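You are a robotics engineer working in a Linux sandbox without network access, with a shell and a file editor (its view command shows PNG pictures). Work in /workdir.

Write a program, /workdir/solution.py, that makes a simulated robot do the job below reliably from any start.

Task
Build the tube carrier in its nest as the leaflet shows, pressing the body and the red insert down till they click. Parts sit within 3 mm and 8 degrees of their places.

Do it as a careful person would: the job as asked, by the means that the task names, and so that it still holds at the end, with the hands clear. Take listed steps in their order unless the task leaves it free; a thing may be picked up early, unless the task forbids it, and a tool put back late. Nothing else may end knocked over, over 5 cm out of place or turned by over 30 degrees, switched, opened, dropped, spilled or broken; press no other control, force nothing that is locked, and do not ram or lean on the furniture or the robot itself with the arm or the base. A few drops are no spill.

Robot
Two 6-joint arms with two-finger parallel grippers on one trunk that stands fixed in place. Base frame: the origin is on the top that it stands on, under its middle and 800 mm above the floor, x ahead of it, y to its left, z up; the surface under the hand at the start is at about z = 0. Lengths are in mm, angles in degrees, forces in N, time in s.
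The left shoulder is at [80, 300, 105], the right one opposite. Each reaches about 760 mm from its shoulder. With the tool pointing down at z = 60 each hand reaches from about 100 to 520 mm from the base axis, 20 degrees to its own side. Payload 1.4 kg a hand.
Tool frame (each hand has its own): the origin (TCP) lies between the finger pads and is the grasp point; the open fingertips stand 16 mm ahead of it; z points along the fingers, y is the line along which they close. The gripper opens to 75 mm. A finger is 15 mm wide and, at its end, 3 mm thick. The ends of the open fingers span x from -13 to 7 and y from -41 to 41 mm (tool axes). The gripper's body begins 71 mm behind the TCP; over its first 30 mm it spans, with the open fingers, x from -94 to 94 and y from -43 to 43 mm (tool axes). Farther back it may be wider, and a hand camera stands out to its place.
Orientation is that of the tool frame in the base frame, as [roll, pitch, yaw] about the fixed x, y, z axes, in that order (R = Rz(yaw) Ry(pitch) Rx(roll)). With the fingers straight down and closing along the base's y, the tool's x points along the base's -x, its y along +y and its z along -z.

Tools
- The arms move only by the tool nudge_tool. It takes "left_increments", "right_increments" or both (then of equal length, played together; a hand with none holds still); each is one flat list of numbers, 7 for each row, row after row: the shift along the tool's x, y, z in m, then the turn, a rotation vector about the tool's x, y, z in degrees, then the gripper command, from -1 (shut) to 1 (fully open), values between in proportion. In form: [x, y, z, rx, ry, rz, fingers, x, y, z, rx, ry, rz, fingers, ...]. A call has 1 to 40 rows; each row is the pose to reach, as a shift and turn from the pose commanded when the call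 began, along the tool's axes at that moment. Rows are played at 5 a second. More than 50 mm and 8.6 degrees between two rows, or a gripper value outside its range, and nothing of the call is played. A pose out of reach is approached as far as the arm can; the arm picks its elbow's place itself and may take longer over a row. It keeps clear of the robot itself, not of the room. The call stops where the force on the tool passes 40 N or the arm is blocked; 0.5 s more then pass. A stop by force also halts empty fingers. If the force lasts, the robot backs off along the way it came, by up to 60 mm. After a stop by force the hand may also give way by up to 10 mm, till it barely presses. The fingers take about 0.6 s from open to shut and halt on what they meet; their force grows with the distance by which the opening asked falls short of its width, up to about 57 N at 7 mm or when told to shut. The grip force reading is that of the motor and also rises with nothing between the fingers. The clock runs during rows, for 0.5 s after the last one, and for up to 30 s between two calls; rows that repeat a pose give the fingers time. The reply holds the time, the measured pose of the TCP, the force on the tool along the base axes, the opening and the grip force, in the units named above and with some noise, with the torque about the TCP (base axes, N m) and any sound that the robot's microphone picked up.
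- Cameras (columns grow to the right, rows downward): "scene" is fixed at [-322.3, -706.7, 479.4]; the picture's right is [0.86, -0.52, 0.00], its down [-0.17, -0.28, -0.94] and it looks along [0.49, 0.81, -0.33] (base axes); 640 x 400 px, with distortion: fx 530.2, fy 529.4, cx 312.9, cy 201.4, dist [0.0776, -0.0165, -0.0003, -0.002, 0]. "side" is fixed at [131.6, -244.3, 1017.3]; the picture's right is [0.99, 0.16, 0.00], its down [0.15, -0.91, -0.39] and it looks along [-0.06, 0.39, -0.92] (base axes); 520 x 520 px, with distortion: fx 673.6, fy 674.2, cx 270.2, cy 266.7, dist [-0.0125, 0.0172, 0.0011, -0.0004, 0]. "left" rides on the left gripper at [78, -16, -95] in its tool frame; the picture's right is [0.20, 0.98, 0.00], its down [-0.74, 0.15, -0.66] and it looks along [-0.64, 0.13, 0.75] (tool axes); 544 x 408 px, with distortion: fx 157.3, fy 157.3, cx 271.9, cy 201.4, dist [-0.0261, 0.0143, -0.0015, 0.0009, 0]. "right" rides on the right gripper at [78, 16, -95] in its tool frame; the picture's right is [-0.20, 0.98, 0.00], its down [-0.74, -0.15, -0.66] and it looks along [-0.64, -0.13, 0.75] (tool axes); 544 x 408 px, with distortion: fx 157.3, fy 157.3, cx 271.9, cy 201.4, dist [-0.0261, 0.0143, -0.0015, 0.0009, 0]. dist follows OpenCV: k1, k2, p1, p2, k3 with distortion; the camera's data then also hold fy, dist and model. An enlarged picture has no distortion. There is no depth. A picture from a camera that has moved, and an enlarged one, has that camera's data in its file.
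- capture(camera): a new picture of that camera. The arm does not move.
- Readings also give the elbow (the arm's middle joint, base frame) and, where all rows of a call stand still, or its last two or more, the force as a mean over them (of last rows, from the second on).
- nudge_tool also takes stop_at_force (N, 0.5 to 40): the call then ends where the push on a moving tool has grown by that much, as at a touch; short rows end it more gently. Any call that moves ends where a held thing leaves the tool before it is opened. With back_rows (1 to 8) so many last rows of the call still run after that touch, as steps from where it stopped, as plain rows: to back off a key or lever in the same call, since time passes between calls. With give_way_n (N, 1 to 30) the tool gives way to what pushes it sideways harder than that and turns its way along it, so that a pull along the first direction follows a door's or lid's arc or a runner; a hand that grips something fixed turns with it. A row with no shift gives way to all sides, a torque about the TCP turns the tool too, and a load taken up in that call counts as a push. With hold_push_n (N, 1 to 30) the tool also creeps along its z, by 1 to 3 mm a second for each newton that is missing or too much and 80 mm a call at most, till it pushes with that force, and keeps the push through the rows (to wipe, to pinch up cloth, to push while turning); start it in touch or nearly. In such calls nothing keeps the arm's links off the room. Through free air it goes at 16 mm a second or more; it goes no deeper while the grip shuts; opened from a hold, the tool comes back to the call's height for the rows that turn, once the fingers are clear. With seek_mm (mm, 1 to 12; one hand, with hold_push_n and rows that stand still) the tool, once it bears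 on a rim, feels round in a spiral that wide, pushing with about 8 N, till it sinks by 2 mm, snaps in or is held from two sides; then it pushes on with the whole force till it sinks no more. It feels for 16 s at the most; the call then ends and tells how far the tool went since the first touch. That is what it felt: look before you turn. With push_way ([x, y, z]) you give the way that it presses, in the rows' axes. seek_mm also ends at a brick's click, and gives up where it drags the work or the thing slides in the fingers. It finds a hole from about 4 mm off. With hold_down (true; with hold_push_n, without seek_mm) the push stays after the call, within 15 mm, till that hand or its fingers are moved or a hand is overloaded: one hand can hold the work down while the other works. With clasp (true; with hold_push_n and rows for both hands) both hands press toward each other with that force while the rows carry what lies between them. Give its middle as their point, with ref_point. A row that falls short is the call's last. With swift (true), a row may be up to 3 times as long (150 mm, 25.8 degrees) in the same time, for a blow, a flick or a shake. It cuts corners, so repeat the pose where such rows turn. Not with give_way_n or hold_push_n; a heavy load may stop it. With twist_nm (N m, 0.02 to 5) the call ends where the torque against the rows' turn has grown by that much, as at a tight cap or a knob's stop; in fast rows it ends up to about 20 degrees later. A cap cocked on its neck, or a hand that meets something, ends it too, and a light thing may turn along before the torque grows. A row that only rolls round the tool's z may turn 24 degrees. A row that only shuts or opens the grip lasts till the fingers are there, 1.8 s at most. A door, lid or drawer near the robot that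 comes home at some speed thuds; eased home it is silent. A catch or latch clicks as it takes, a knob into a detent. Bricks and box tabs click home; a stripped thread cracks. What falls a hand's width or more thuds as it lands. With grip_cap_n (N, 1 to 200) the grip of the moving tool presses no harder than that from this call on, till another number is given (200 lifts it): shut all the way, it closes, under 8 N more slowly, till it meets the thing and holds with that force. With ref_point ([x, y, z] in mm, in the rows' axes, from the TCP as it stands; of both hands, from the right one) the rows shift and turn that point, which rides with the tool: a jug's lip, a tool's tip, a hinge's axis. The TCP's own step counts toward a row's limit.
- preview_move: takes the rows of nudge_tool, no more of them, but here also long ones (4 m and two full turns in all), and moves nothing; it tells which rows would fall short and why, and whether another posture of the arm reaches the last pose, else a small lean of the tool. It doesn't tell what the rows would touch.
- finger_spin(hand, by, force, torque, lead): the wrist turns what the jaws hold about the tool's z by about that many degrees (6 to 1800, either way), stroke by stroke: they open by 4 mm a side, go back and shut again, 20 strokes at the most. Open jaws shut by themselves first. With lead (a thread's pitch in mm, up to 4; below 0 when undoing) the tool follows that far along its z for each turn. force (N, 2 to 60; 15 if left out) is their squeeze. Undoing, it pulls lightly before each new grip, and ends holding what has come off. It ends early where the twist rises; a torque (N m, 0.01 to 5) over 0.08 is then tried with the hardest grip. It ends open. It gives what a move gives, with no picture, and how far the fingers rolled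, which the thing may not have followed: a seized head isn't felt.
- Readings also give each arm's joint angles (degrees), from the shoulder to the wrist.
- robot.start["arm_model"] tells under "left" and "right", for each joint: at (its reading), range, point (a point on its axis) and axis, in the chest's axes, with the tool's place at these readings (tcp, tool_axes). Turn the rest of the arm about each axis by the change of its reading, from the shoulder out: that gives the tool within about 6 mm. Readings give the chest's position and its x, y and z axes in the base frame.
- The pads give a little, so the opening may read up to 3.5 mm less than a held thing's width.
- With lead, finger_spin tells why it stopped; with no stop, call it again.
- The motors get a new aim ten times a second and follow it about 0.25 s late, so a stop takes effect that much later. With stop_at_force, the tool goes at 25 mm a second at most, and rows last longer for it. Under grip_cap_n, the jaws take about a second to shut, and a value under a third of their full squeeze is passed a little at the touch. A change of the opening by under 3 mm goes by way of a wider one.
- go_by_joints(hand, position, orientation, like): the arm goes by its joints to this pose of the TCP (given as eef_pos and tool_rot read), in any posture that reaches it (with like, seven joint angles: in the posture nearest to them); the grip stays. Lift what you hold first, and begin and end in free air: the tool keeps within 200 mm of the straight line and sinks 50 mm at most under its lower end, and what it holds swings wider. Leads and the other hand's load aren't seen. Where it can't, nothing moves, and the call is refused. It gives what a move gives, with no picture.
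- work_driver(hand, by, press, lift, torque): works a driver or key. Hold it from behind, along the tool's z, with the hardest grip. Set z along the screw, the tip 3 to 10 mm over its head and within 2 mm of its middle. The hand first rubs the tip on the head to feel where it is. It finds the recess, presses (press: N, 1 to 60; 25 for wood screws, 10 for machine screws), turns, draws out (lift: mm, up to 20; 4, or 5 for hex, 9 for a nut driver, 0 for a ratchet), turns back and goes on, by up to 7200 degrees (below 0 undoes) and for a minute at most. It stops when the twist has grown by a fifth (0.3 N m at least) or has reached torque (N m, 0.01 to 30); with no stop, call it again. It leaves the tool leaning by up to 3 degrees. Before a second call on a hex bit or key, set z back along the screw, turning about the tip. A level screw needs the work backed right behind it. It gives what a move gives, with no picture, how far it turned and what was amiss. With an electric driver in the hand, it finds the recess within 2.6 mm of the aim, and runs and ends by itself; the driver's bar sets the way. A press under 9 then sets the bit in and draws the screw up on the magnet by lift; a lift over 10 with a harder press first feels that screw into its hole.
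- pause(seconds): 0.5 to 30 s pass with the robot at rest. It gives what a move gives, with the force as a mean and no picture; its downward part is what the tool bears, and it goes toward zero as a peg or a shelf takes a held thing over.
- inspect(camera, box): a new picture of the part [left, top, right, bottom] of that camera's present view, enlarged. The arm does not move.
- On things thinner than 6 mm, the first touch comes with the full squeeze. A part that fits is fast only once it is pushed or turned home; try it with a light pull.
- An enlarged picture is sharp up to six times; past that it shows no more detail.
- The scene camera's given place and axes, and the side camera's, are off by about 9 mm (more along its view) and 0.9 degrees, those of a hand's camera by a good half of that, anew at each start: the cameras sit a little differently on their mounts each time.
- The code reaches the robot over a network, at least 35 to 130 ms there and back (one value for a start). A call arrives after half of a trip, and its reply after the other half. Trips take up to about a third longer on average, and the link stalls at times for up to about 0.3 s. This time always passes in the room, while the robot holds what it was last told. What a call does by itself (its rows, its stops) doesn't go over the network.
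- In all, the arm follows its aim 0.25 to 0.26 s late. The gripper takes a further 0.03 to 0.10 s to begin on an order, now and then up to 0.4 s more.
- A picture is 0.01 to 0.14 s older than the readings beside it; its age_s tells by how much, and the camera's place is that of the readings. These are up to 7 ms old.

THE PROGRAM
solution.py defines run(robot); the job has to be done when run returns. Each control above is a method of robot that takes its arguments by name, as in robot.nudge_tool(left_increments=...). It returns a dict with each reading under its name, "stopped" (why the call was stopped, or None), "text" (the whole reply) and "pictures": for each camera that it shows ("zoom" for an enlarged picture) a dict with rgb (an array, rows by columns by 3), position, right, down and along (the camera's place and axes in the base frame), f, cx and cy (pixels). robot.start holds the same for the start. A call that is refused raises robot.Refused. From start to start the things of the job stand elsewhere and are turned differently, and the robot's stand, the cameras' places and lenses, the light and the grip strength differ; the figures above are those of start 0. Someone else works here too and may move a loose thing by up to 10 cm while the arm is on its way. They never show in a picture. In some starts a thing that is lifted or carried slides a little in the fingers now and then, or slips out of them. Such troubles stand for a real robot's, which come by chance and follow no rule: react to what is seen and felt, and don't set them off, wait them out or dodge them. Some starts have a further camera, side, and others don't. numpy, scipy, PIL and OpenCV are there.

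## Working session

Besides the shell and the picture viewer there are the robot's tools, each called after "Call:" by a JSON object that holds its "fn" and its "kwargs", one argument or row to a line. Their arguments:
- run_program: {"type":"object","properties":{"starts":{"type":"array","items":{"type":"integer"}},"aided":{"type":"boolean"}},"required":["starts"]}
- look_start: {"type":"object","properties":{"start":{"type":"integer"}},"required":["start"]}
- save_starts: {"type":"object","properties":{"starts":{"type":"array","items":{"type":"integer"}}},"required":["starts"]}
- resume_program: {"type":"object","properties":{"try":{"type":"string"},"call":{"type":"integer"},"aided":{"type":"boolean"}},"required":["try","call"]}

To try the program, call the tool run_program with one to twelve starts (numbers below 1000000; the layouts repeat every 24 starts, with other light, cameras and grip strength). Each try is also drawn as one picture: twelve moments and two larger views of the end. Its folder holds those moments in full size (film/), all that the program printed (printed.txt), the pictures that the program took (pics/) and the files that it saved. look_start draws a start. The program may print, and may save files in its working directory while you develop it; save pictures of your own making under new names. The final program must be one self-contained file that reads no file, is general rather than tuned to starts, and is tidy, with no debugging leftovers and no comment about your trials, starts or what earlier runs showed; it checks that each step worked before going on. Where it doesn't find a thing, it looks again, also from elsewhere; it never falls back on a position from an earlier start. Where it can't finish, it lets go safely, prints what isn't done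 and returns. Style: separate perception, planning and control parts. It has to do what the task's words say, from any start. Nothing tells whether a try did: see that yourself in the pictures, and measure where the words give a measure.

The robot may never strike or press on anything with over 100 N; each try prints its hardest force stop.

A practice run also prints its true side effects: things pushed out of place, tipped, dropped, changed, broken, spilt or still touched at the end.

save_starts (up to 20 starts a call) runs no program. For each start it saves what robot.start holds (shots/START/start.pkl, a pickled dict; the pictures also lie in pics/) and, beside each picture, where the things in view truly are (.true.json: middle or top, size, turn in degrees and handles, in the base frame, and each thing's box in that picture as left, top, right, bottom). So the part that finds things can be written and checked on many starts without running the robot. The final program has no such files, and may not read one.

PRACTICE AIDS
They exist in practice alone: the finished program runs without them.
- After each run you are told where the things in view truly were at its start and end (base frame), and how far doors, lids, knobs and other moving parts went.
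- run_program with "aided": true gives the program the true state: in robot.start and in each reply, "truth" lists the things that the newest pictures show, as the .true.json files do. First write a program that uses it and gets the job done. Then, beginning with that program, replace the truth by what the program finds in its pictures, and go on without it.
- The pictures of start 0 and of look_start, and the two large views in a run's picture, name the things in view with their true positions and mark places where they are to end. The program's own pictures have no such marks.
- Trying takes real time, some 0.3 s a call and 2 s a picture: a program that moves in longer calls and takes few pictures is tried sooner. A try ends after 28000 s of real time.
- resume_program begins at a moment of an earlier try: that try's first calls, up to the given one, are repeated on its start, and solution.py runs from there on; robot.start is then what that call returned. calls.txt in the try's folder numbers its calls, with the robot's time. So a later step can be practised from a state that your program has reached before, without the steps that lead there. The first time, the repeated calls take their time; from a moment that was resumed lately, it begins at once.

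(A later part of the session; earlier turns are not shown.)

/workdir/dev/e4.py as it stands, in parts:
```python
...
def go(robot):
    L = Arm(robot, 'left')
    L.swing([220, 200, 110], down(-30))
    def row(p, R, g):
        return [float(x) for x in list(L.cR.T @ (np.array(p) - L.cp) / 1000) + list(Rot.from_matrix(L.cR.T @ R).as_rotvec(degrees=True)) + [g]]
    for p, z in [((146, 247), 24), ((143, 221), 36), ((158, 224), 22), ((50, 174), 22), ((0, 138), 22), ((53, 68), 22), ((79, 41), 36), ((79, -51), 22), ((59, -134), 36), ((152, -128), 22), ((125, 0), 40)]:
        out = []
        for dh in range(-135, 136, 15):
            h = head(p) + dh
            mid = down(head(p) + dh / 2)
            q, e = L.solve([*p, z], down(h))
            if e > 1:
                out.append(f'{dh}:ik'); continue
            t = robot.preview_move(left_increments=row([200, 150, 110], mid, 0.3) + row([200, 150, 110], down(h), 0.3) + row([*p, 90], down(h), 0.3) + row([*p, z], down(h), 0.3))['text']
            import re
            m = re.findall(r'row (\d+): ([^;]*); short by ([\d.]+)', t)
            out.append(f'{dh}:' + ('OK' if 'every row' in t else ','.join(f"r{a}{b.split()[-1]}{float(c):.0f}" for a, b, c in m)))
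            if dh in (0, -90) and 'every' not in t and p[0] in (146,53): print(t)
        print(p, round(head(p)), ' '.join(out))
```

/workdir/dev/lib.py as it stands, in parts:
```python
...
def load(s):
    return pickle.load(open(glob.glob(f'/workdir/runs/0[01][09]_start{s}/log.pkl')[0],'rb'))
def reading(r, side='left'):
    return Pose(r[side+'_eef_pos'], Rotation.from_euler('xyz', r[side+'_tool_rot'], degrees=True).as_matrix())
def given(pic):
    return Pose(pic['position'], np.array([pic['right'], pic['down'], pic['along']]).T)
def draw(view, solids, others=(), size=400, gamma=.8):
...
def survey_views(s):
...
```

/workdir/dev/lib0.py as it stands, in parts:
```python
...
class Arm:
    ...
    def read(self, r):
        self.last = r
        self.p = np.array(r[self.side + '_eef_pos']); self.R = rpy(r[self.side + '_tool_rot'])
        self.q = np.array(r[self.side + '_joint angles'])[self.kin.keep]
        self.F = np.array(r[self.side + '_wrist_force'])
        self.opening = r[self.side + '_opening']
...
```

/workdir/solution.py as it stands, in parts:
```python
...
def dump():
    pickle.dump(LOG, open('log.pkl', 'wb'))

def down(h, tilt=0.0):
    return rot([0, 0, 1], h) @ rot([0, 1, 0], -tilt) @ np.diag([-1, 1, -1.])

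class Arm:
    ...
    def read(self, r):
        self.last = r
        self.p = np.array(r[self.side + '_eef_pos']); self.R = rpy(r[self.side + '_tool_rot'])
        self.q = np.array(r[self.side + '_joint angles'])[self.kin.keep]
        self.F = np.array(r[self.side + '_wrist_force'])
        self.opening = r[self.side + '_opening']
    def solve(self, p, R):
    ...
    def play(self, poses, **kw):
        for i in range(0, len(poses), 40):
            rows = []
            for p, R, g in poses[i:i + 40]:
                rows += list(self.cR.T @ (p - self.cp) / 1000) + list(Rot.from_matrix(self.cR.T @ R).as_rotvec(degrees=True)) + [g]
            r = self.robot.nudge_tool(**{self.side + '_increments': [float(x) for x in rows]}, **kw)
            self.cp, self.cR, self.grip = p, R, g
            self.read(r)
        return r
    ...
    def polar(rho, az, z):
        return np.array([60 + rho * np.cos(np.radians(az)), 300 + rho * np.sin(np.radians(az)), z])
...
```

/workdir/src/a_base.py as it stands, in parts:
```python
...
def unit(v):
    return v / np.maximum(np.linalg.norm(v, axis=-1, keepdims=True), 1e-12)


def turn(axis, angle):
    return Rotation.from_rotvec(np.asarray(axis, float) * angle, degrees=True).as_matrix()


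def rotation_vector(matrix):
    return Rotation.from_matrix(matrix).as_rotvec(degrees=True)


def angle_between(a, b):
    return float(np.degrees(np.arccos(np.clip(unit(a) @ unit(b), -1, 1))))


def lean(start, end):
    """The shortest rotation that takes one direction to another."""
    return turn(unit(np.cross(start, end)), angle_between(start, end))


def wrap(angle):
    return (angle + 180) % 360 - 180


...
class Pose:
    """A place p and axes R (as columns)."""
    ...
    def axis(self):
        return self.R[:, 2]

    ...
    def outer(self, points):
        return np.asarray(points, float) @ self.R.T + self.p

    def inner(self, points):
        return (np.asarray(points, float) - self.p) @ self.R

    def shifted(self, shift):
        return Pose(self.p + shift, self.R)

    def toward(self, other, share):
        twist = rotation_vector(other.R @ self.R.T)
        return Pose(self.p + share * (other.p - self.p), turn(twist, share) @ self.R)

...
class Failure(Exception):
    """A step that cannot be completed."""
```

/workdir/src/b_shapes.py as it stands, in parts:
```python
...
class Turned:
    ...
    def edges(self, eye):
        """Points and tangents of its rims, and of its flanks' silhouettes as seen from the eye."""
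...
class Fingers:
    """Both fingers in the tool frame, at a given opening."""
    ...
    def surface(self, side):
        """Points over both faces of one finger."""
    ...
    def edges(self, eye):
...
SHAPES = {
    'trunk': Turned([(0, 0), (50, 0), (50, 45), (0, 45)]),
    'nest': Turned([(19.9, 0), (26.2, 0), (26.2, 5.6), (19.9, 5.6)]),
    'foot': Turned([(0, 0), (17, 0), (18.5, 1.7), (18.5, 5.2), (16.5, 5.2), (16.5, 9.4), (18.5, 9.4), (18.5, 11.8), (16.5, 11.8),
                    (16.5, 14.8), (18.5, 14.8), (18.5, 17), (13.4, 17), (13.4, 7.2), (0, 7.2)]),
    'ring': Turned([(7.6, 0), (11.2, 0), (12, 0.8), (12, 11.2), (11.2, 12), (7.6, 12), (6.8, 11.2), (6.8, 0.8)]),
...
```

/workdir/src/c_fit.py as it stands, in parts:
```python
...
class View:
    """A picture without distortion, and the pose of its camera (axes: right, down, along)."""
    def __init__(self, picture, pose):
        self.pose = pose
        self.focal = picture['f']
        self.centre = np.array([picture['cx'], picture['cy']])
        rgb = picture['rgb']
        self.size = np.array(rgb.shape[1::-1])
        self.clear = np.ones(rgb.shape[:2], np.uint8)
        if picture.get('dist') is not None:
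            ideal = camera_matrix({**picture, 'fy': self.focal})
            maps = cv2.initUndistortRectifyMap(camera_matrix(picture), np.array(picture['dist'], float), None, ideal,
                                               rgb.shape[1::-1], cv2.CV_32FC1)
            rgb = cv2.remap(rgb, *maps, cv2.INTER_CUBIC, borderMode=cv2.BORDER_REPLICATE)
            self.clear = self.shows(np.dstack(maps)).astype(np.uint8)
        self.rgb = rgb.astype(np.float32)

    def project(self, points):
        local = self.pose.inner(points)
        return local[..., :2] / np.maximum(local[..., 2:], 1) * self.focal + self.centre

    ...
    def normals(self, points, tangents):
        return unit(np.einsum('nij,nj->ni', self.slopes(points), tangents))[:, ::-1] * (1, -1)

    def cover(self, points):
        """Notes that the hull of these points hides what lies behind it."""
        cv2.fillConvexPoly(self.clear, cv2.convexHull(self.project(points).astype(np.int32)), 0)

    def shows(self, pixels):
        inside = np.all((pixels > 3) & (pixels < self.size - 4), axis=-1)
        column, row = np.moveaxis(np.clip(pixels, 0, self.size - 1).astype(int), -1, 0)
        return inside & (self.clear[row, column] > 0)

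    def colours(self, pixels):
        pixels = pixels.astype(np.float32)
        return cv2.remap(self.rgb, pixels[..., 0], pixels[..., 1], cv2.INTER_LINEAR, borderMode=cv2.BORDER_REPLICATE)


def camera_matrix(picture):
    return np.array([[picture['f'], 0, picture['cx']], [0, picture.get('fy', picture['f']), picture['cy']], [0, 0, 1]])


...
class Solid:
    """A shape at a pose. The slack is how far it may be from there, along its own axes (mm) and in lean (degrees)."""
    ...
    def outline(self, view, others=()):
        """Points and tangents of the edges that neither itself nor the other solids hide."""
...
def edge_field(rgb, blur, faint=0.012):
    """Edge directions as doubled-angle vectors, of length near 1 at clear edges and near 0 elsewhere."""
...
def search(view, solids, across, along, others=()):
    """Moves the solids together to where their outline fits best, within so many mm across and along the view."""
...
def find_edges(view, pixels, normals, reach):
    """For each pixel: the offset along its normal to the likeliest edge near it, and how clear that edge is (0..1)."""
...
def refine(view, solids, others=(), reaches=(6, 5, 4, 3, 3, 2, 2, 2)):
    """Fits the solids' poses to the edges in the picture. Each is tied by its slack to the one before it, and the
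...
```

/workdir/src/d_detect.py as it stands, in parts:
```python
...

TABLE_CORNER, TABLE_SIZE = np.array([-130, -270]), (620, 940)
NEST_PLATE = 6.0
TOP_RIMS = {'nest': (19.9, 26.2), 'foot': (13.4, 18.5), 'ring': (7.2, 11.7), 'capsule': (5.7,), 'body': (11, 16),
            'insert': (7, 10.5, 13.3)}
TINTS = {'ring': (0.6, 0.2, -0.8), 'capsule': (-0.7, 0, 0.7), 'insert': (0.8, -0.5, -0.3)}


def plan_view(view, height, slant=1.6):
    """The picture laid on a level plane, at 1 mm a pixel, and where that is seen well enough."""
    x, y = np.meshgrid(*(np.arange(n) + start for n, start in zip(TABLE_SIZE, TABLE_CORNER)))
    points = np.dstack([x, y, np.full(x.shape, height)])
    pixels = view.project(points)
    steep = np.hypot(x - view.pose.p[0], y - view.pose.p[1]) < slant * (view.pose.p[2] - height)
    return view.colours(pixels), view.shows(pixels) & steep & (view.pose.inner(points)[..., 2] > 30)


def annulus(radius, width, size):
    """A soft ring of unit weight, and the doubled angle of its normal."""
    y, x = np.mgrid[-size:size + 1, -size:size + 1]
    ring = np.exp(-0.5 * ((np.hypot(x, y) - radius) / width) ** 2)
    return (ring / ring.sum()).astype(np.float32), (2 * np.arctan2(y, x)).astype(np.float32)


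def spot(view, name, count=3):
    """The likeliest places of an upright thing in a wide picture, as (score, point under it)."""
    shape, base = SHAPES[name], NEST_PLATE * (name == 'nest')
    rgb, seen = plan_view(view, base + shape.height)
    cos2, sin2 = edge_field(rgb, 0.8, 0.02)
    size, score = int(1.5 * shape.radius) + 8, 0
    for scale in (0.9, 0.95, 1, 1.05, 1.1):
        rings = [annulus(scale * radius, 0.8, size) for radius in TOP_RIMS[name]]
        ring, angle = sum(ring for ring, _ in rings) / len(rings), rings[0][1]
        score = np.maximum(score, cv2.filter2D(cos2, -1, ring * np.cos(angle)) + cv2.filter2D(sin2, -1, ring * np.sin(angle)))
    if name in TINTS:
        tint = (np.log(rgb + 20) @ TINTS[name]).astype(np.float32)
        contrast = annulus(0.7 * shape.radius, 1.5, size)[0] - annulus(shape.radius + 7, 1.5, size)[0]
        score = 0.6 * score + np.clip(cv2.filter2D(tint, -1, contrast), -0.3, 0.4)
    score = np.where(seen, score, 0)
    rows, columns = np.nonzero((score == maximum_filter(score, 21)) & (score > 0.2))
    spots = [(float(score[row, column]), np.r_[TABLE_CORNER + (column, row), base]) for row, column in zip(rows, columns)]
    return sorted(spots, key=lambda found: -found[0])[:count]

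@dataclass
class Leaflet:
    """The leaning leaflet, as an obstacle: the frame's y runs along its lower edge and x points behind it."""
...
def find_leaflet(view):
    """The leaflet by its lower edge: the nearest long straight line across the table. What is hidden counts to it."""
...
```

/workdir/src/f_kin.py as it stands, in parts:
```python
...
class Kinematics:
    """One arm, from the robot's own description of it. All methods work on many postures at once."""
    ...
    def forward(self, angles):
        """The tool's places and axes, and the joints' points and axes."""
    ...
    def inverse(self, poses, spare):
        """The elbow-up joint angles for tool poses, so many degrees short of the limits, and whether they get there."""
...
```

View /workdir/dev/a.png

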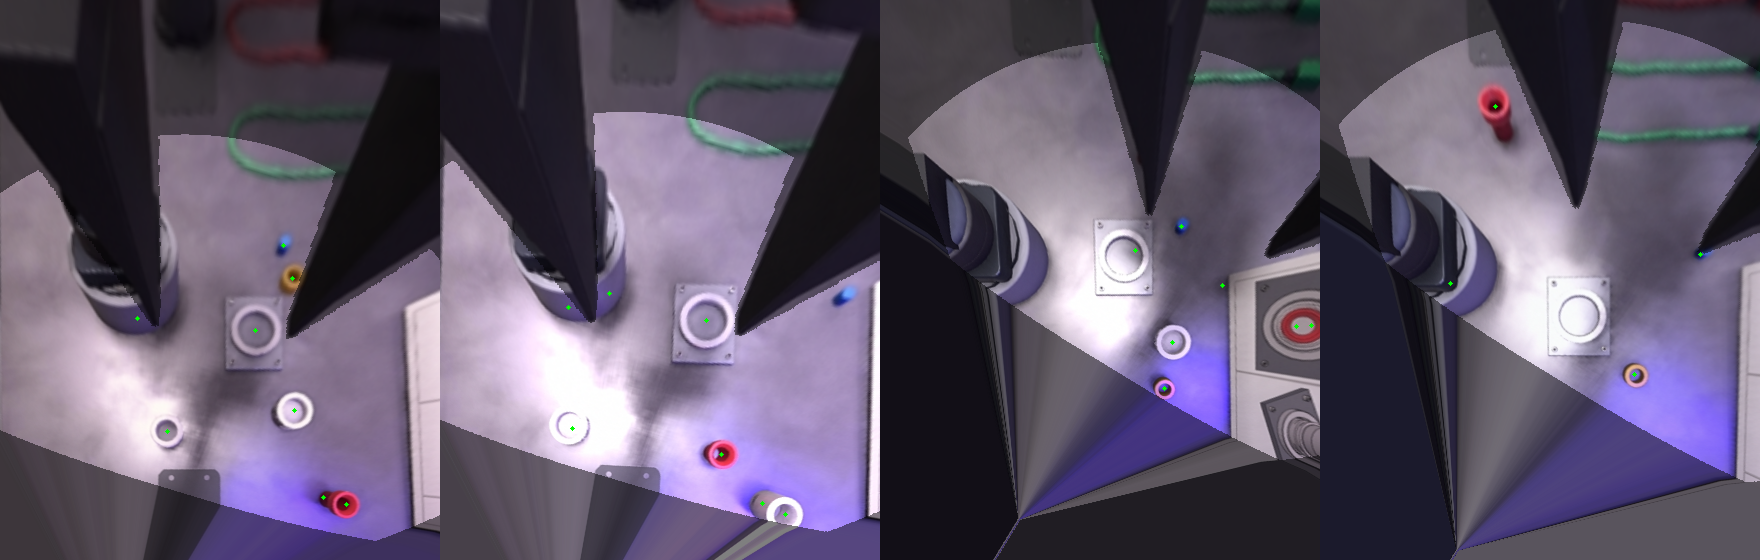

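```bash
cd /workdir; cat > dev/an11.py <<'EOF'
exec(open('/workdir/dev/lib.py').read())
mounts={s:Pose(*m) for s,m in pickle.load(open('dev/mounts.pkl','rb')).items()}
names=['nest','foot','ring','capsule','body','insert']
for s in map(int,sys.argv[1:]):
    L=load(s); st=L[0][2]
    T={t['name'].split()[-1]:np.array(t['centre'],float) for t in st['truth']}
    for n,k,r in L:
        if n=='nudge_tool': hand=reading(r)
        if n=='inspect':
            pic=r['pictures']['zoom']; v=View(pic,hand@mounts[s]); vg=View(pic,given(pic))
            name=min(names[1:],key=lambda m:np.linalg.norm(vg.project(T[m])-[272,205]))
            f=Solid(SHAPES[name],Pose(np.r_[T[name][:2],0]),(20,20,20),5)
            f=refine(v,search(v,[f],30,20))[0]
            top=f.pose.outer(f.shape.height*Z); res={}
            for m in names:
                b=6*(m=='nest'); h=SHAPES[m].height+b
                p=v.pose.p+(top-v.pose.p)*(h-v.pose.p[2])/(top[2]-v.pose.p[2])
                g=Solid(SHAPES[m],Pose(np.r_[p[:2],b]),(8,8,8),3)
                g=refine(v,search(v,[g],6,20))[0]; res[m]=(g.support,g.pose.p[2]-b,angle_between(g.pose.axis,Z))
            c=np.log(v.colours(v.project(f.outline(v)[0]*.9+.1*f.pose.outer(f.shape.height*Z/2))[None])[0]+20).mean(0); bg=np.median(np.log(v.rgb+20).reshape(-1,3),0)
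            w=max((m for m in names if m!=name),key=lambda m:res[m][0])
            print(name.ljust(8),s,'own %.2f z%.0f a%.0f'%res[name],' rival',w,'%.2f z%.0f a%.0f'%res[w],'tints',np.array([(c-bg)@t for t in TINTS.values()]),flush=True)
EOF
time (python dev/an11.py 0 1 3 6 8 9 > /tmp/a & python dev/an11.py 13 15 16 18 22 23 > /tmp/b; wait); cat /tmp/a /tmp/b | sort
```

```text
body     0 own 0.88 z2 a0  rival ring 0.44 z2 a1 tints [-0.03  0.02  0.  ]
body     15 own 0.93 z6 a2  rival foot 0.43 z-21 a2 tints [ 0.05 -0.04  0.  ]
body     16 own 0.93 z2 a2  rival ring 0.33 z15 a1 tints [ 0.02 -0.02  0.  ]
body     18 own 0.77 z-2 a2  rival foot 0.43 z-19 a3 tints [ 0.12 -0.1   0.05]
body     22 own 0.82 z2 a2  rival foot 0.35 z-17 a2 tints [ 0.06 -0.05  0.01]
body     23 own 0.62 z2 a1  rival nest 0.27 z-20 a1 tints [-0.07  0.06 -0.01]
body     3 own 0.83 z2 a1  rival foot 0.50 z-17 a2 tints [-0.06  0.04 -0.01]
body     6 own 0.83 z-3 a1  rival capsule 0.36 z1 a0 tints [ 0.02 -0.02  0.02]
body     8 own 0.92 z9 a2  rival foot 0.48 z-18 a2 tints [ 0.08 -0.07  0.02]
body     9 own 0.78 z-1 a1  rival foot 0.32 z-17 a1 tints [ 0.15 -0.13  0.03]
capsule  1 own 0.53 z13 a1  rival ring 0.20 z-19 a1 tints [-0.63  0.62 -0.44]
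capsule  13 own 0.70 z-1 a2  rival insert 0.14 z-25 a1 tints [-0.68  0.66 -0.49]
capsule  15 own 0.61 z-2 a1  rival ring 0.12 z-12 a2 tints [-0.71  0.71 -0.55]
capsule  16 own 0.87 z4 a2  rival ring 0.15 z-17 a1 tints [-0.73  0.72 -0.56]
capsule  18 own 0.68 z4 a2  rival ring 0.17 z-19 a1 tints [-0.5   0.52 -0.46]
capsule  22 own 0.69 z-7 a0  rival ring 0.18 z-16 a1 tints [-0.63  0.62 -0.46]
capsule  8 own 0.86 z1 a2  rival ring 0.18 z-20 a1 tints [-0.71  0.7  -0.53]
capsule  9 own 0.74 z3 a2  rival ring 0.10 z-16 a0 tints [-0.67  0.68 -0.54]
foot     0 own 0.88 z4 a0  rival ring 0.36 z15 a1 tints [ 0.02 -0.02  0.01]
foot     1 own 0.83 z4 a2  rival ring 0.36 z18 a1 tints [ 0.01 -0.01  0.01]
foot     13 own 0.82 z-2 a2  rival nest 0.35 z-11 a2 tints [-0.01  0.01  0.  ]
foot     15 own 0.60 z-8 a1  rival nest 0.42 z-10 a3 tints [ 0.01 -0.01 -0.01]
foot     16 own 0.73 z-2 a2  rival body 0.37 z15 a1 tints [ 0.05 -0.04  0.02]
foot     18 own 0.84 z2 a4  rival insert 0.34 z2 a1 tints [ 0.01 -0.01  0.  ]
foot     22 own 0.87 z9 a3  rival insert 0.35 z9 a1 tints [-0.05  0.04 -0.01]
foot     23 own 0.75 z4 a1  rival insert 0.28 z-9 a2 tints [ 0.21 -0.18  0.08]
foot     3 own 0.83 z-2 a4  rival body 0.56 z21 a1 tints [ 0.31 -0.26  0.06]
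foot     6 own 0.87 z6 a2  rival ring 0.34 z19 a1 tints [ 0.    0.   -0.02]
foot     8 own 0.87 z-0 a3  rival body 0.32 z17 a2 tints [ 0.03 -0.03  0.02]
foot     9 own 0.85 z4 a1  rival ring 0.35 z21 a0 tints [ 0.12 -0.1   0.04]
insert   0 own 0.88 z-0 a1  rival ring 0.37 z15 a3 tints [ 0.46 -0.52  0.56]
insert   1 own 0.77 z9 a4  rival capsule 0.27 z12 a1 tints [ 0.49 -0.56  0.63]
insert   13 own 0.83 z-3 a1  rival body 0.39 z-17 a1 tints [ 0.42 -0.51  0.64]
insert   15 own 0.89 z-3 a3  rival body 0.35 z-19 a2 tints [ 0.49 -0.6   0.74]
insert   16 own 0.90 z3 a2  rival body 0.28 z-17 a1 tints [ 0.46 -0.57  0.71]
insert   18 own 0.81 z1 a2  rival capsule 0.38 z16 a1 tints [ 0.3  -0.37  0.45]
insert   22 own 0.93 z1 a2  rival foot 0.42 z8 a1 tints [ 0.33 -0.39  0.47]
insert   23 own 0.84 z1 a1  rival body 0.33 z-20 a1 tints [ 0.34 -0.41  0.5 ]
insert   6 own 0.96 z1 a1  rival ring 0.34 z-3 a1 tints [ 0.3  -0.36  0.42]
insert   8 own 0.85 z-4 a2  rival body 0.37 z-15 a3 tints [ 0.45 -0.55  0.69]
insert   9 own 0.91 z4 a2  rival ring 0.51 z-7 a1 tints [ 0.24 -0.3   0.37]
ring     0 own 0.68 z3 a1  rival foot 0.36 z-25 a1 tints [ 0.56 -0.52  0.3 ]
ring     1 own 0.50 z-4 a1  rival capsule 0.30 z6 a0 tints [ 0.69 -0.64  0.37]
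ring     13 own 0.90 z2 a1  rival insert 0.54 z-0 a1 tints [ 0.38 -0.35  0.19]
ring     15 own 0.66 z4 a2  rival capsule 0.34 z18 a1 tints [ 0.16 -0.14  0.06]
ring     22 own 0.89 z1 a1  rival capsule 0.37 z16 a0 tints [ 0.44 -0.42  0.28]
ring     23 own 0.68 z7 a2  rival insert 0.27 z-13 a2 tints [ 0.55 -0.51  0.3 ]
ring     3 own 0.75 z9 a1  rival capsule 0.47 z12 a1 tints [ 0.63 -0.57  0.3 ]
ring     8 own 0.70 z-6 a4  rival capsule 0.26 z-17 a2 tints [ 0.66 -0.61  0.34]
ring     9 own 0.90 z3 a2  rival foot 0.38 z-26 a2 tints [ 0.36 -0.33  0.19]
real	0m40.129s
user	1m14.305s
sys	0m0.702s
```

```bash
cd /workdir; python - <<'EOF'
p='src/d_detect.py'; s=open(p).read()
i=s.index('TABLE_CORNER'); j=s.index('@dataclass\nclass Leaflet')
s=s[:i]+'''TABLE_CORNER, TABLE_SIZE = np.array([-130, -270]), (620, 940)
TOP_RIMS = {'nest': (19.9, 26.2), 'foot': (13.4, 18.5), 'ring': (7.2, 11.7), 'capsule': (5.7,), 'body': (11, 16),
            'insert': (7, 10.5, 13.3)}
TINTS = {'ring': (0.6, 0.2, -0.8), 'capsule': (-0.7, 0, 0.7), 'insert': (0.8, -0.5, -0.3)}


def plan_view(view, height, slant):
    """The picture laid on a level plane at 1 mm a pixel, and where that is seen with no more than a given slant."""
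    x, y = np.meshgrid(*(np.arange(n, dtype=np.float32) + start for n, start in zip(TABLE_SIZE, TABLE_CORNER)))
    pixels = view.project(np.dstack([x, y, np.full_like(x, height)]))
    steep = np.hypot(x - view.pose.p[0], y - view.pose.p[1]) < slant * (view.pose.p[2] - height)
    return view.colours(pixels), view.shows(pixels) & steep


def annulus(radius, width, size):
    """A soft ring of unit weight, and the doubled angle of its normal."""
    y, x = np.mgrid[-size:size + 1, -size:size + 1]
    ring = np.exp(-0.5 * ((np.hypot(x, y) - radius) / width) ** 2)
    return (ring / ring.sum()).astype(np.float32), (2 * np.arctan2(y, x)).astype(np.float32)


@dataclass
class Hint:
    """A place in a wide picture that looks like the top of an upright thing."""
    name: str
    score: float
    base: np.ndarray

    @property
    def top(self):
        return self.base + SHAPES[self.name].height * Z


def hints_of(view, name):
    """Where the rims and the colour of a thing's top face show in a wide picture."""
    shape, base = SHAPES[name], NEST_PLATE * (name == 'nest')
    rgb, seen = plan_view(view, base + shape.height, slant=1.6)
    left, top, width, height = cv2.boundingRect(seen.astype(np.uint8))
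    rgb, seen = rgb[top:top + height, left:left + width], seen[top:top + height, left:left + width]
    cos2, sin2 = edge_field(rgb, 0.8, 0.02)
    size, score = int(1.5 * shape.radius) + 8, 0
    for scale in (0.9, 0.95, 1, 1.05, 1.1):
        rings = [annulus(scale * radius, 0.8, size) for radius in TOP_RIMS[name]]
        ring, angle = sum(ring for ring, _ in rings) / len(rings), rings[0][1]
        score = np.maximum(score, cv2.filter2D(cos2, -1, ring * np.cos(angle)) + cv2.filter2D(sin2, -1, ring * np.sin(angle)))
    if name in TINTS:
        tint = (np.log(rgb + 20) @ TINTS[name]).astype(np.float32)
        contrast = annulus(0.7 * shape.radius, 1.5, size)[0] - annulus(shape.radius + 7, 1.5, size)[0]
        score = 0.6 * score + np.clip(cv2.filter2D(tint, -1, contrast), -0.3, 0.4)
    rows, columns = np.nonzero(seen & (score > 0.5) & (score == maximum_filter(score, 21)))
    return [Hint(name, float(score[row, column]), np.r_[TABLE_CORNER + (left + column, top + row), base])
            for row, column in zip(rows, columns)]


def sightings(view):
    """The round things in a wide picture: for each, the hints at what it may be, the best one first."""
    groups = []
    for hint in sorted((hint for name in TOP_RIMS for hint in hints_of(view, name)), key=lambda hint: -hint.score):
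        for group in groups:
            apart = np.linalg.norm(np.cross(hint.top - group[0].top, unit(hint.top - view.pose.p)))
            if apart < 0.8 * SHAPES[group[0].name].radius:
                group.append(hint)
                break
        else:
            groups.append([hint])
    return groups


'''+s[j:]
open(p,'w').write(s)

p='src/b_shapes.py'; s=open(p).read()
s=s.rstrip('\n')+'''
NEST_PLATE = 6.0
ORDER = ('foot', 'ring', 'capsule', 'body', 'insert')


@dataclass(frozen=True)
class Fit:
    """How a part goes in: on which one, the heights over the nest's plate of its seat and of the mouth that takes it,
    how far down its side the fingers reach, and whether it has to click."""
    host: str
    seat: float
    mouth: float
    grip_depth: float
    clicks: bool = False


FITS = {'foot': Fit('nest', 0, 5.6, 9), 'ring': Fit('foot', 7.2, 17, 5.5), 'capsule': Fit('ring', 7.2, 19.2, 5.5),
        'body': Fit('ring', 17, 19.2, 14, True), 'insert': Fit('body', 26, 46, 6.5, True)}


'''
open(p,'w').write(s)

p='src/c_fit.py'; s=open(p).read()
s=s.replace("rgb = cv2.remap(rgb, *maps, cv2.INTER_CUBIC,","rgb = cv2.remap(rgb, *maps, cv2.INTER_CUBIC,")
s+='''def best_fit(view, solid, across, along, others=()):
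    """Fits one solid whose lean is not known well, from several leans."""
    first = refine(view, search(view, [solid], across, along, others), others)[0]
    fits = [first]
    if first.support > 0.35:
        top = first.pose.outer(solid.shape.height * Z)
        for azimuth in (0, 90, 180, 270):
            R = turn(polar(1, azimuth), 3) @ first.pose.R
            leaning = replace(solid, pose=Pose(top - solid.shape.height * R[:, 2], R))
            fits += refine(view, search(view, [leaning], 2, 8, others), others)
    return max(fits, key=lambda fit: fit.support)


'''
open(p,'w').write(s)
EOF
cat > src/e_eye.py <<'EOF'
# ======================================================================================================
# Perception: a hand's camera
# ======================================================================================================

class Eye:
    """Takes pictures with one hand's camera and places them by that hand's read pose."""
    PALM = [(x, y, z) for x in (-94, 7) for y in (-45, 45) for z in (-62, -101)]

    def __init__(self, robot, arm):
        self.robot, self.arm = robot, arm
        self.lens = robot.start['pictures'][arm.side]
        given = Pose(self.lens['position'], np.transpose([self.lens[key] for key in ('right', 'down', 'along')]))
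        self.nominal = self.mount = arm.pose.inverse() @ given
        self.trust = 0.0

    @property
    def pose(self):
        return self.arm.pose @ self.mount

    def fingers(self):
        return Solid(Fingers(self.arm.opening), self.arm.pose, (10, 10, 10), 0.3)

    def wide(self):
        side = self.arm.side
        view = View(self.robot.capture(camera=side)['pictures'][side], self.pose)
        fingers = Fingers(self.arm.opening)
        for block in (fingers.surface(-1), fingers.surface(1), self.PALM):
            view.cover(self.arm.pose.outer(block))
        return view

    def zoom(self, solids, margin):
        """An enlarged picture of the solids, with so many mm around them."""
        points = np.concatenate([s.pose.outer(s.shape.edges(s.pose.inner(self.pose.p))[0]) for s in solids])
        local = self.pose.inner(points)
        pixels = cv2.projectPoints(local, np.zeros(3), np.zeros(3), camera_matrix(self.lens), np.array(self.lens['dist'], float))[0][:, 0]
        size = np.array(self.lens['rgb'].shape[1::-1])
        low, high = np.clip(pixels.min(axis=0), 0, size), np.clip(pixels.max(axis=0), 0, size)
        share = np.clip(((high - low + 2 * margin * self.lens['f'] / local[:, 2].mean()) / size).max(), 1 / 6, 0.9)
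        corner = np.clip((low + high - share * size) / 2, 0, (1 - share) * size)
        box = [int(round(value)) for value in (*corner, *(corner + share * size))]
        return View(self.robot.inspect(camera=self.arm.side, box=box)['pictures']['zoom'], self.pose)

    def calibrate(self):
        """Finds where the camera truly sits, from the fingers' outline. It keeps the clearest of its tries."""
        if self.trust > 0.88:
            return
        view = self.zoom([self.fingers()], 16)
        view.pose = self.arm.pose @ self.nominal
        fingers = refine(view, search(view, [self.fingers()], 18, 18))[0]
        if fingers.support > max(self.trust, 0.6):
            self.trust, self.mount = fingers.support, fingers.pose.inverse() @ view.pose

    def identify(self, hints):
        """What an enlarged picture shows at a sighting: (name, solid), or (None, None)."""
        guesses = [(hint.name, Solid(SHAPES[hint.name], Pose(hint.base), (8, 8, 8), 4)) for hint in hints]
        view = self.zoom([solid for _, solid in guesses], 12)
        fits = [(name, refine(view, search(view, [solid], 7, 22))[0]) for name, solid in guesses]
        name, solid = max(fits, key=lambda fit: fit[1].support)
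        solid = best_fit(view, solid, 3, 8)
        standing = abs(solid.pose.p[2] - NEST_PLATE * (name == 'nest')) < 22 and angle_between(solid.pose.axis, Z) < 12
        return (name, solid) if solid.support > 0.6 and standing else (None, None)


EOF
cat > src/g_plan.py <<'EOF'
# ======================================================================================================
# Planning: clearance, grips and paths
# ======================================================================================================

TRAVEL_HEIGHT = 105.0
GRIP_ROOM = 16.0


@dataclass
class Post:
    """An upright cylinder on the table."""
    centre: np.ndarray
    radius: float
    top: float

    def distance(self, points):
        side = np.linalg.norm(points[..., :2] - self.centre[:2], axis=-1) - self.radius
        above = points[..., 2] - self.top
        return np.hypot(np.maximum(side, 0), np.maximum(above, 0)) + np.minimum(np.maximum(side, above), 0)


@dataclass
class Rod:
    """All that lies within a radius of a line between two points."""
    start: np.ndarray
    end: np.ndarray
    radius: float

    def distance(self, points):
        line, offset = self.end - self.start, points - self.start
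        share = np.clip((offset * line).sum(axis=-1) / (line * line).sum(axis=-1), 0, 1)
        return np.linalg.norm(offset - share[..., None] * line, axis=-1) - self.radius


def trunk_obstacles(centre):
    centre = centre * (1, 1, 0)
    return [Post(centre, 53, 68), Post(centre, 37, 105), Rod(centre + 100 * Z, centre + (-190, 0, 550), 24)]


def hand_balls(opening, mount):
    """Centres (tool frame) and radii of balls that make up the hand."""
    fingers = Fingers(opening)
    balls = [(*point, 0) for side in (-1, 1) for point in fingers.surface(side)]
    balls += [(x, y, -86, 18) for x in np.linspace(-80, -7, 5) for y in np.linspace(-29, 29, 4)]
    balls += [(-44, 0, -115, 33), (-44, 0, -145, 33), (*(mount.p + (4, 0, -7)), 21)]
    balls += [(share * mount.p[0], share * mount.p[1], -122, 18) for share in (0, 0.25, 0.5, 0.75)]
    balls = np.array(balls, float)
    return balls[:, :3], balls[:, 3]


def pointing_down(heading, pitch):
    """Tool axes with the camera on the side against the heading, and the fingers pitched toward the heading."""
    return turn(Z, heading) @ turn(Y, -pitch) @ np.diag([-1.0, 1, -1])


def bearing(pose):
    """The heading and pitch of a tool that points about down."""
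    heading = np.degrees(np.arctan2(-pose.R[0, 1], pose.R[1, 1]))
    return heading, np.degrees(np.arctan2(pose.axis @ polar(1, heading), -pose.axis[2]))


def ideal_hold(name, pitch):
    """The pose in the tool frame at which a part is to be gripped."""
    R, depth = pointing_down(0, pitch).T, FITS[name].grip_depth
    up, middle = R[:, 2], np.array([0.5, 0, Fingers.TIP])
    lowest = min(up @ (x, 0, Fingers.TIP) for x in (-4.5, 7))
    return Pose(middle + up * (lowest + depth - SHAPES[name].height - up @ middle), R)


def aligned(hand, hold, point, axis):
    """The hand's pose, with the least turn, that puts what it holds (tool frame) on a point and along an axis."""
    R = lean(hand.R @ hold.axis, axis) @ hand.R
    return Pose(point - R @ hold.p, R)


class Planner:
    """Chooses poses and paths for one arm that keep it clear of the given obstacles and of itself."""
    PITCHES = (0, -10, 10, -20, 20, -28)
    LOOKOUTS = ((185, -10, 0), (185, -45, 0), (185, -85, 0), (310, -68, 0), (185, 40, 0), (320, -62, -45), (185, -28, 25),
                (185, -65, 25), (330, -78, 20), (260, -30, -35), (185, -108, 0), (185, 15, -25), (260, 50, 0), (185, 75, 0))

    def __init__(self, kinematics, eye):
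        self.kinematics, self.eye = kinematics, eye
        self.base = kinematics.base

    def azimuth(self, point):
        return np.degrees(np.arctan2(point[1] - self.base[1], point[0] - self.base[0]))

    def stance(self, pose):
        """A pose as radius and azimuth from the arm's base, height, the wrist's roll and pitch."""
        azimuth, (heading, pitch) = self.azimuth(pose.p), bearing(pose)
        return np.array([np.linalg.norm((pose.p - self.base)[:2]), azimuth, pose.p[2], wrap(heading - azimuth), pitch])

    def pose(self, stance):
        radius, azimuth, height, roll, pitch = stance
        return Pose(self.base + polar(radius, azimuth, height), pointing_down(azimuth + roll, pitch))

    def lookouts(self):
        """Poses from which the camera sees the table piece by piece."""
        inward = np.sign(self.base[1])
        return [self.pose((radius, inward * azimuth, 125 - 0.1 * (radius - 185), inward * roll, 0))
                for radius, azimuth, roll in self.LOOKOUTS]

    def body(self, angles):
        """This arm at its present angles, as obstacles to the other one."""
        tcp, _, points, _ = (part[0] for part in self.kinematics.forward(angles[None]))
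        chain = [self.base, *points[1:], tcp]
        return [Rod(start, end, radius) for start, end, radius in zip(chain, chain[1:], (48, 40, 40, 45, 50, 75))]

    def clearance(self, poses, opening, obstacles):
        """For each pose the least distance from hand and wrist to anything; minus infinity where out of reach."""
        angles, reached = self.kinematics.inverse(poses, spare=5)
        joints = self.kinematics.forward(angles)[2]
        centres, radii = hand_balls(opening, self.eye.mount)
        centres = np.concatenate([[pose.outer(centres) for pose in poses], joints[:, 3:5]], axis=1)
        radii = np.r_[radii, 42, 42]
        shoulder, elbow = joints[:, 1:2], joints[:, 2:3]
        own = [Post(self.base, 40, 65), Rod(shoulder - 25 * Z, shoulder, 42), Rod(shoulder, elbow, 32)]
        least = np.min([(thing.distance(centres) - radii).min(axis=1) for thing in (*own, *obstacles)], axis=0)
        return np.where(reached, least, -np.inf)

    def approaches(self, hold, point, opening, obstacles):
        """Ways to bring a hold (tool frame) straight down to a point: (merit, clearance, pose there), the best first."""
        pitch = np.degrees(np.arctan2(-hold.axis[0], -hold.axis[2])) * -1
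        rolls = np.arange(-130, 131, 10)
        poses = [aligned(Pose(R=pointing_down(self.azimuth(point) + roll, pitch)), hold, point, Z) for roll in rolls]
        columns = [pose.shifted(share * max(TRAVEL_HEIGHT - pose.p[2], 15) * Z) for pose in poses for share in (0, 0.2, 0.5, 1)]
        clearance = self.clearance(columns, opening, obstacles).reshape(len(poses), -1).min(axis=1)
        merit = np.minimum(clearance, 12 + 0.25 * (np.minimum(clearance, 28) - 12)) - 0.02 * np.abs(rolls) - 0.25 * abs(pitch)
        return sorted(zip(merit, clearance, poses), key=lambda way: -way[0])

    def sweep(self, start, end):
        """Poses from one to another that go round the arm's base, in steps that make a row each."""
        a, b = self.stance(start), self.stance(end)
        change = np.abs(b - a)
        length = np.linalg.norm([change[0], np.radians(change[1]) * max(a[0], b[0]), change[2]])
        count = 1 + int(max(length / 30, np.hypot(abs(b[1] + b[3] - a[1] - a[3]), change[4]) / 6))
        tilts = [Pose(R=self.pose(stance).R.T @ pose.R) for stance, pose in ((a, start), (b, end))]
        return [self.pose(a + share * (b - a)) @ tilts[0].toward(tilts[1], share) for share in np.arange(1, count + 1) / count]

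    def path(self, start, end, opening, obstacles):
        """The direct way if that is about as clear as its ends, else the best one by a stop between; or None."""
        def least(poses):
            return self.clearance(poses, opening, obstacles).min()

        ends = [least([pose]) for pose in (start, end)]
        wanted = min(15, *(value - 2 for value in ends if np.isfinite(value)))
        ways = [self.sweep(start, end)]
        if least(ways[0]) < wanted:
            a, b = self.stance(start), self.stance(end)
            stops = [self.pose((radius, azimuth, max(a[2], b[2], TRAVEL_HEIGHT), roll, 0))
                     for radius in (185, 225, 280, 340) for azimuth in (a[1], (a[1] + b[1]) / 2, b[1]) for roll in {a[3], b[3], 0}]
            ways += [self.sweep(start, stop) + self.sweep(stop, end) for stop in stops]
        clearances = [least(way) for way in ways]
        best = max(range(len(ways)), key=lambda i: min(clearances[i], wanted) - 0.02 * len(ways[i]))
        return ways[best] if clearances[best] > min(0, wanted) else None


EOF
cat > src/h_arm.py <<'EOF'
# ======================================================================================================
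# Control: one arm
# ======================================================================================================

class Dropped(Failure):
    """The part is no longer between the fingers."""


class Arm:
    """Moves one arm. Every move is the difference from the pose that it reads to the pose that is wanted."""
    FULL_OPENING = 75.0

    def __init__(self, robot, side):
        self.robot, self.side = robot, side
        start = robot.start
        chest = Pose(start['chest position'], np.transpose(start['chest axes']))
        self.kinematics = Kinematics(start['arm_model'][side], chest)
        self.jaws = self.FULL_OPENING
        self.clicks = 0
        self.read(start)
        self.eye = Eye(robot, self)
        self.planner = Planner(self.kinematics, self.eye)

    def read(self, reply):
        def value(name):
            return np.array(reply[f'{self.side}_{name}'], float)

        self.pose = Pose(value('eef_pos'), Rotation.from_euler('xyz', value('tool_rot'), degrees=True).as_matrix())
        self.angles = value('joint angles')[self.kinematics.joints]
        self.force, self.opening = value('wrist_force'), float(value('opening'))
        self.stopped = reply.get('stopped')
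        self.short = 'out of reach' in reply.get('text', '')
        self.clicks += 'click' in reply.get('text', '')

    def play(self, poses, **options):
        """Runs through the poses, a row each. Tells whether it got through all of them."""
        origin = self.pose
        for first in range(0, len(poses), 40):
            steps = [origin.inverse() @ pose for pose in poses[first:first + 40]]
            rows = [(*step.p / 1000, *rotation_vector(step.R), 2 * self.jaws / self.FULL_OPENING - 1) for step in steps]
            self.read(self.robot.nudge_tool(**{f'{self.side}_increments': np.ravel(rows).tolist()}, **options))
            if self.stopped or self.short:
                return False
            origin = origin @ steps[-1]
        return True

    def line(self, goal, step=20.0, **options):
        distance, angle = self.pose.gap(goal)
        count = 1 + int(max(distance / step, angle / 5))
        return self.play([self.pose.toward(goal, (i + 1) / count) for i in range(count)], **options)

    def settle(self, goal, within, tries=4):
        """Goes to a pose, and makes up for what the soft joints leave short of it."""
        for _ in range(tries):
            if not self.line(goal):
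                return False
            distance, angle = self.pose.gap(goal)
            if distance < within and angle < within + 0.3:
                break
        return True

    def feel(self, shift, force, step=2.0):
        """Moves slowly and stops at a touch. Tells whether the way was free."""
        return self.line(self.pose.shifted(shift), step, stop_at_force=force)

    def set_jaws(self, opening, **options):
        self.jaws = float(np.clip(opening, 0, self.FULL_OPENING))
        self.play([self.pose] * 2, **options)

    def rise(self, height=TRAVEL_HEIGHT, up=Z):
        if self.pose.p[2] < height - 8:
            self.line(self.pose.shifted((height - self.pose.p[2]) * up))

    def travel(self, goal, obstacles):
        """Goes through free air to a pose at travelling height."""
        path = self.planner.path(self.pose, goal, max(self.jaws, self.opening), obstacles)
        if path is None:
            return False
        return self.play(path) and (self.pose.gap(goal)[0] < 5 or self.line(goal))


EOF
cat > src/i_job.py <<'EOF'
# ======================================================================================================
# The job
# ======================================================================================================

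class Bench:
    """What is known of the table: loose parts, the nest with what is built in it, and obstacles."""

    def __init__(self):
        self.loose = {}
        self.built = {}
        self.leaflet = None
        self.trunk = Solid(SHAPES['trunk'], Pose(), (10, 10, 4), 2)
        self.clutter = []

    def knows(self, name):
        return name in self.loose or name in self.built

    def note(self, name, solid):
        (self.built if name == 'nest' else self.loose)[name] = solid

    def seat(self, name):
        """Where a part's underside belongs: on its host's axis, at its height over the nest's plate."""
        nest, host = self.built['nest'].pose, self.built[FITS[name].host].pose
        return nest @ Pose((*nest.inner(host.p)[:2], FITS[name].seat))

    def obstacles(self, apart=None):
        things = trunk_obstacles(self.trunk.pose.p) + self.clutter + [self.leaflet] * (self.leaflet is not None)
        things += [Post(solid.pose.p, solid.shape.radius, solid.shape.height) for name, solid in self.loose.items() if name != apart]
        if apart != 'nest':
            things += [Post(solid.pose.p, solid.shape.radius, NEST_PLATE + solid.shape.height + (FITS[name].seat if name in FITS else 0))
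                       for name, solid in self.built.items()]
        return things

    def is_vacant(self, point):
        """Whether a loose part could stand there."""
        return np.linalg.norm(point[:2]) > 40 and (self.leaflet is None or self.leaflet.distance(point) > 0)


class Builder:
    """Carries out the leaflet's steps, and checks each one."""

    def __init__(self, robot):
        self.left, self.right = Arm(robot, 'left'), Arm(robot, 'right')
        self.arm = self.left
        self.bench = Bench()

    def obstacles(self, apart=None):
        other = self.right if self.arm is self.left else self.left
        return self.bench.obstacles(apart) + other.planner.body(other.angles)

    # ---- finding things

    def recognise(self, groups, wanted):
        """Has a close look at the sightings that may be one of the wanted things."""
        for hints in groups:
            missing = [name for name in wanted if not self.bench.knows(name)]
            likely = [hint for hint in hints if hint.name in missing and hint.score > hints[0].score - 0.15]
            if not likely or not self.bench.is_vacant(likely[0].base):
                continue
            known = [*self.bench.loose.values(), *self.bench.built.values()]
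            if any(np.linalg.norm((solid.pose.p - hints[0].base)[:2]) < 18 for solid in known):
                continue
            name, solid = self.arm.eye.identify(hints)
            if name is not None and name not in self.bench.built:
                self.bench.note(name, solid)

    def survey(self, wanted):
        arm = self.arm
        arm.rise()
        arm.jaws = arm.FULL_OPENING
        for lookout in arm.planner.lookouts():
            if all(map(self.bench.knows, wanted)):
                return
            if arm.planner.clearance([lookout], arm.jaws, self.obstacles())[0] > 12 and arm.travel(lookout, self.obstacles()):
                arm.eye.calibrate()
                self.recognise(sightings(arm.eye.wide()), wanted)
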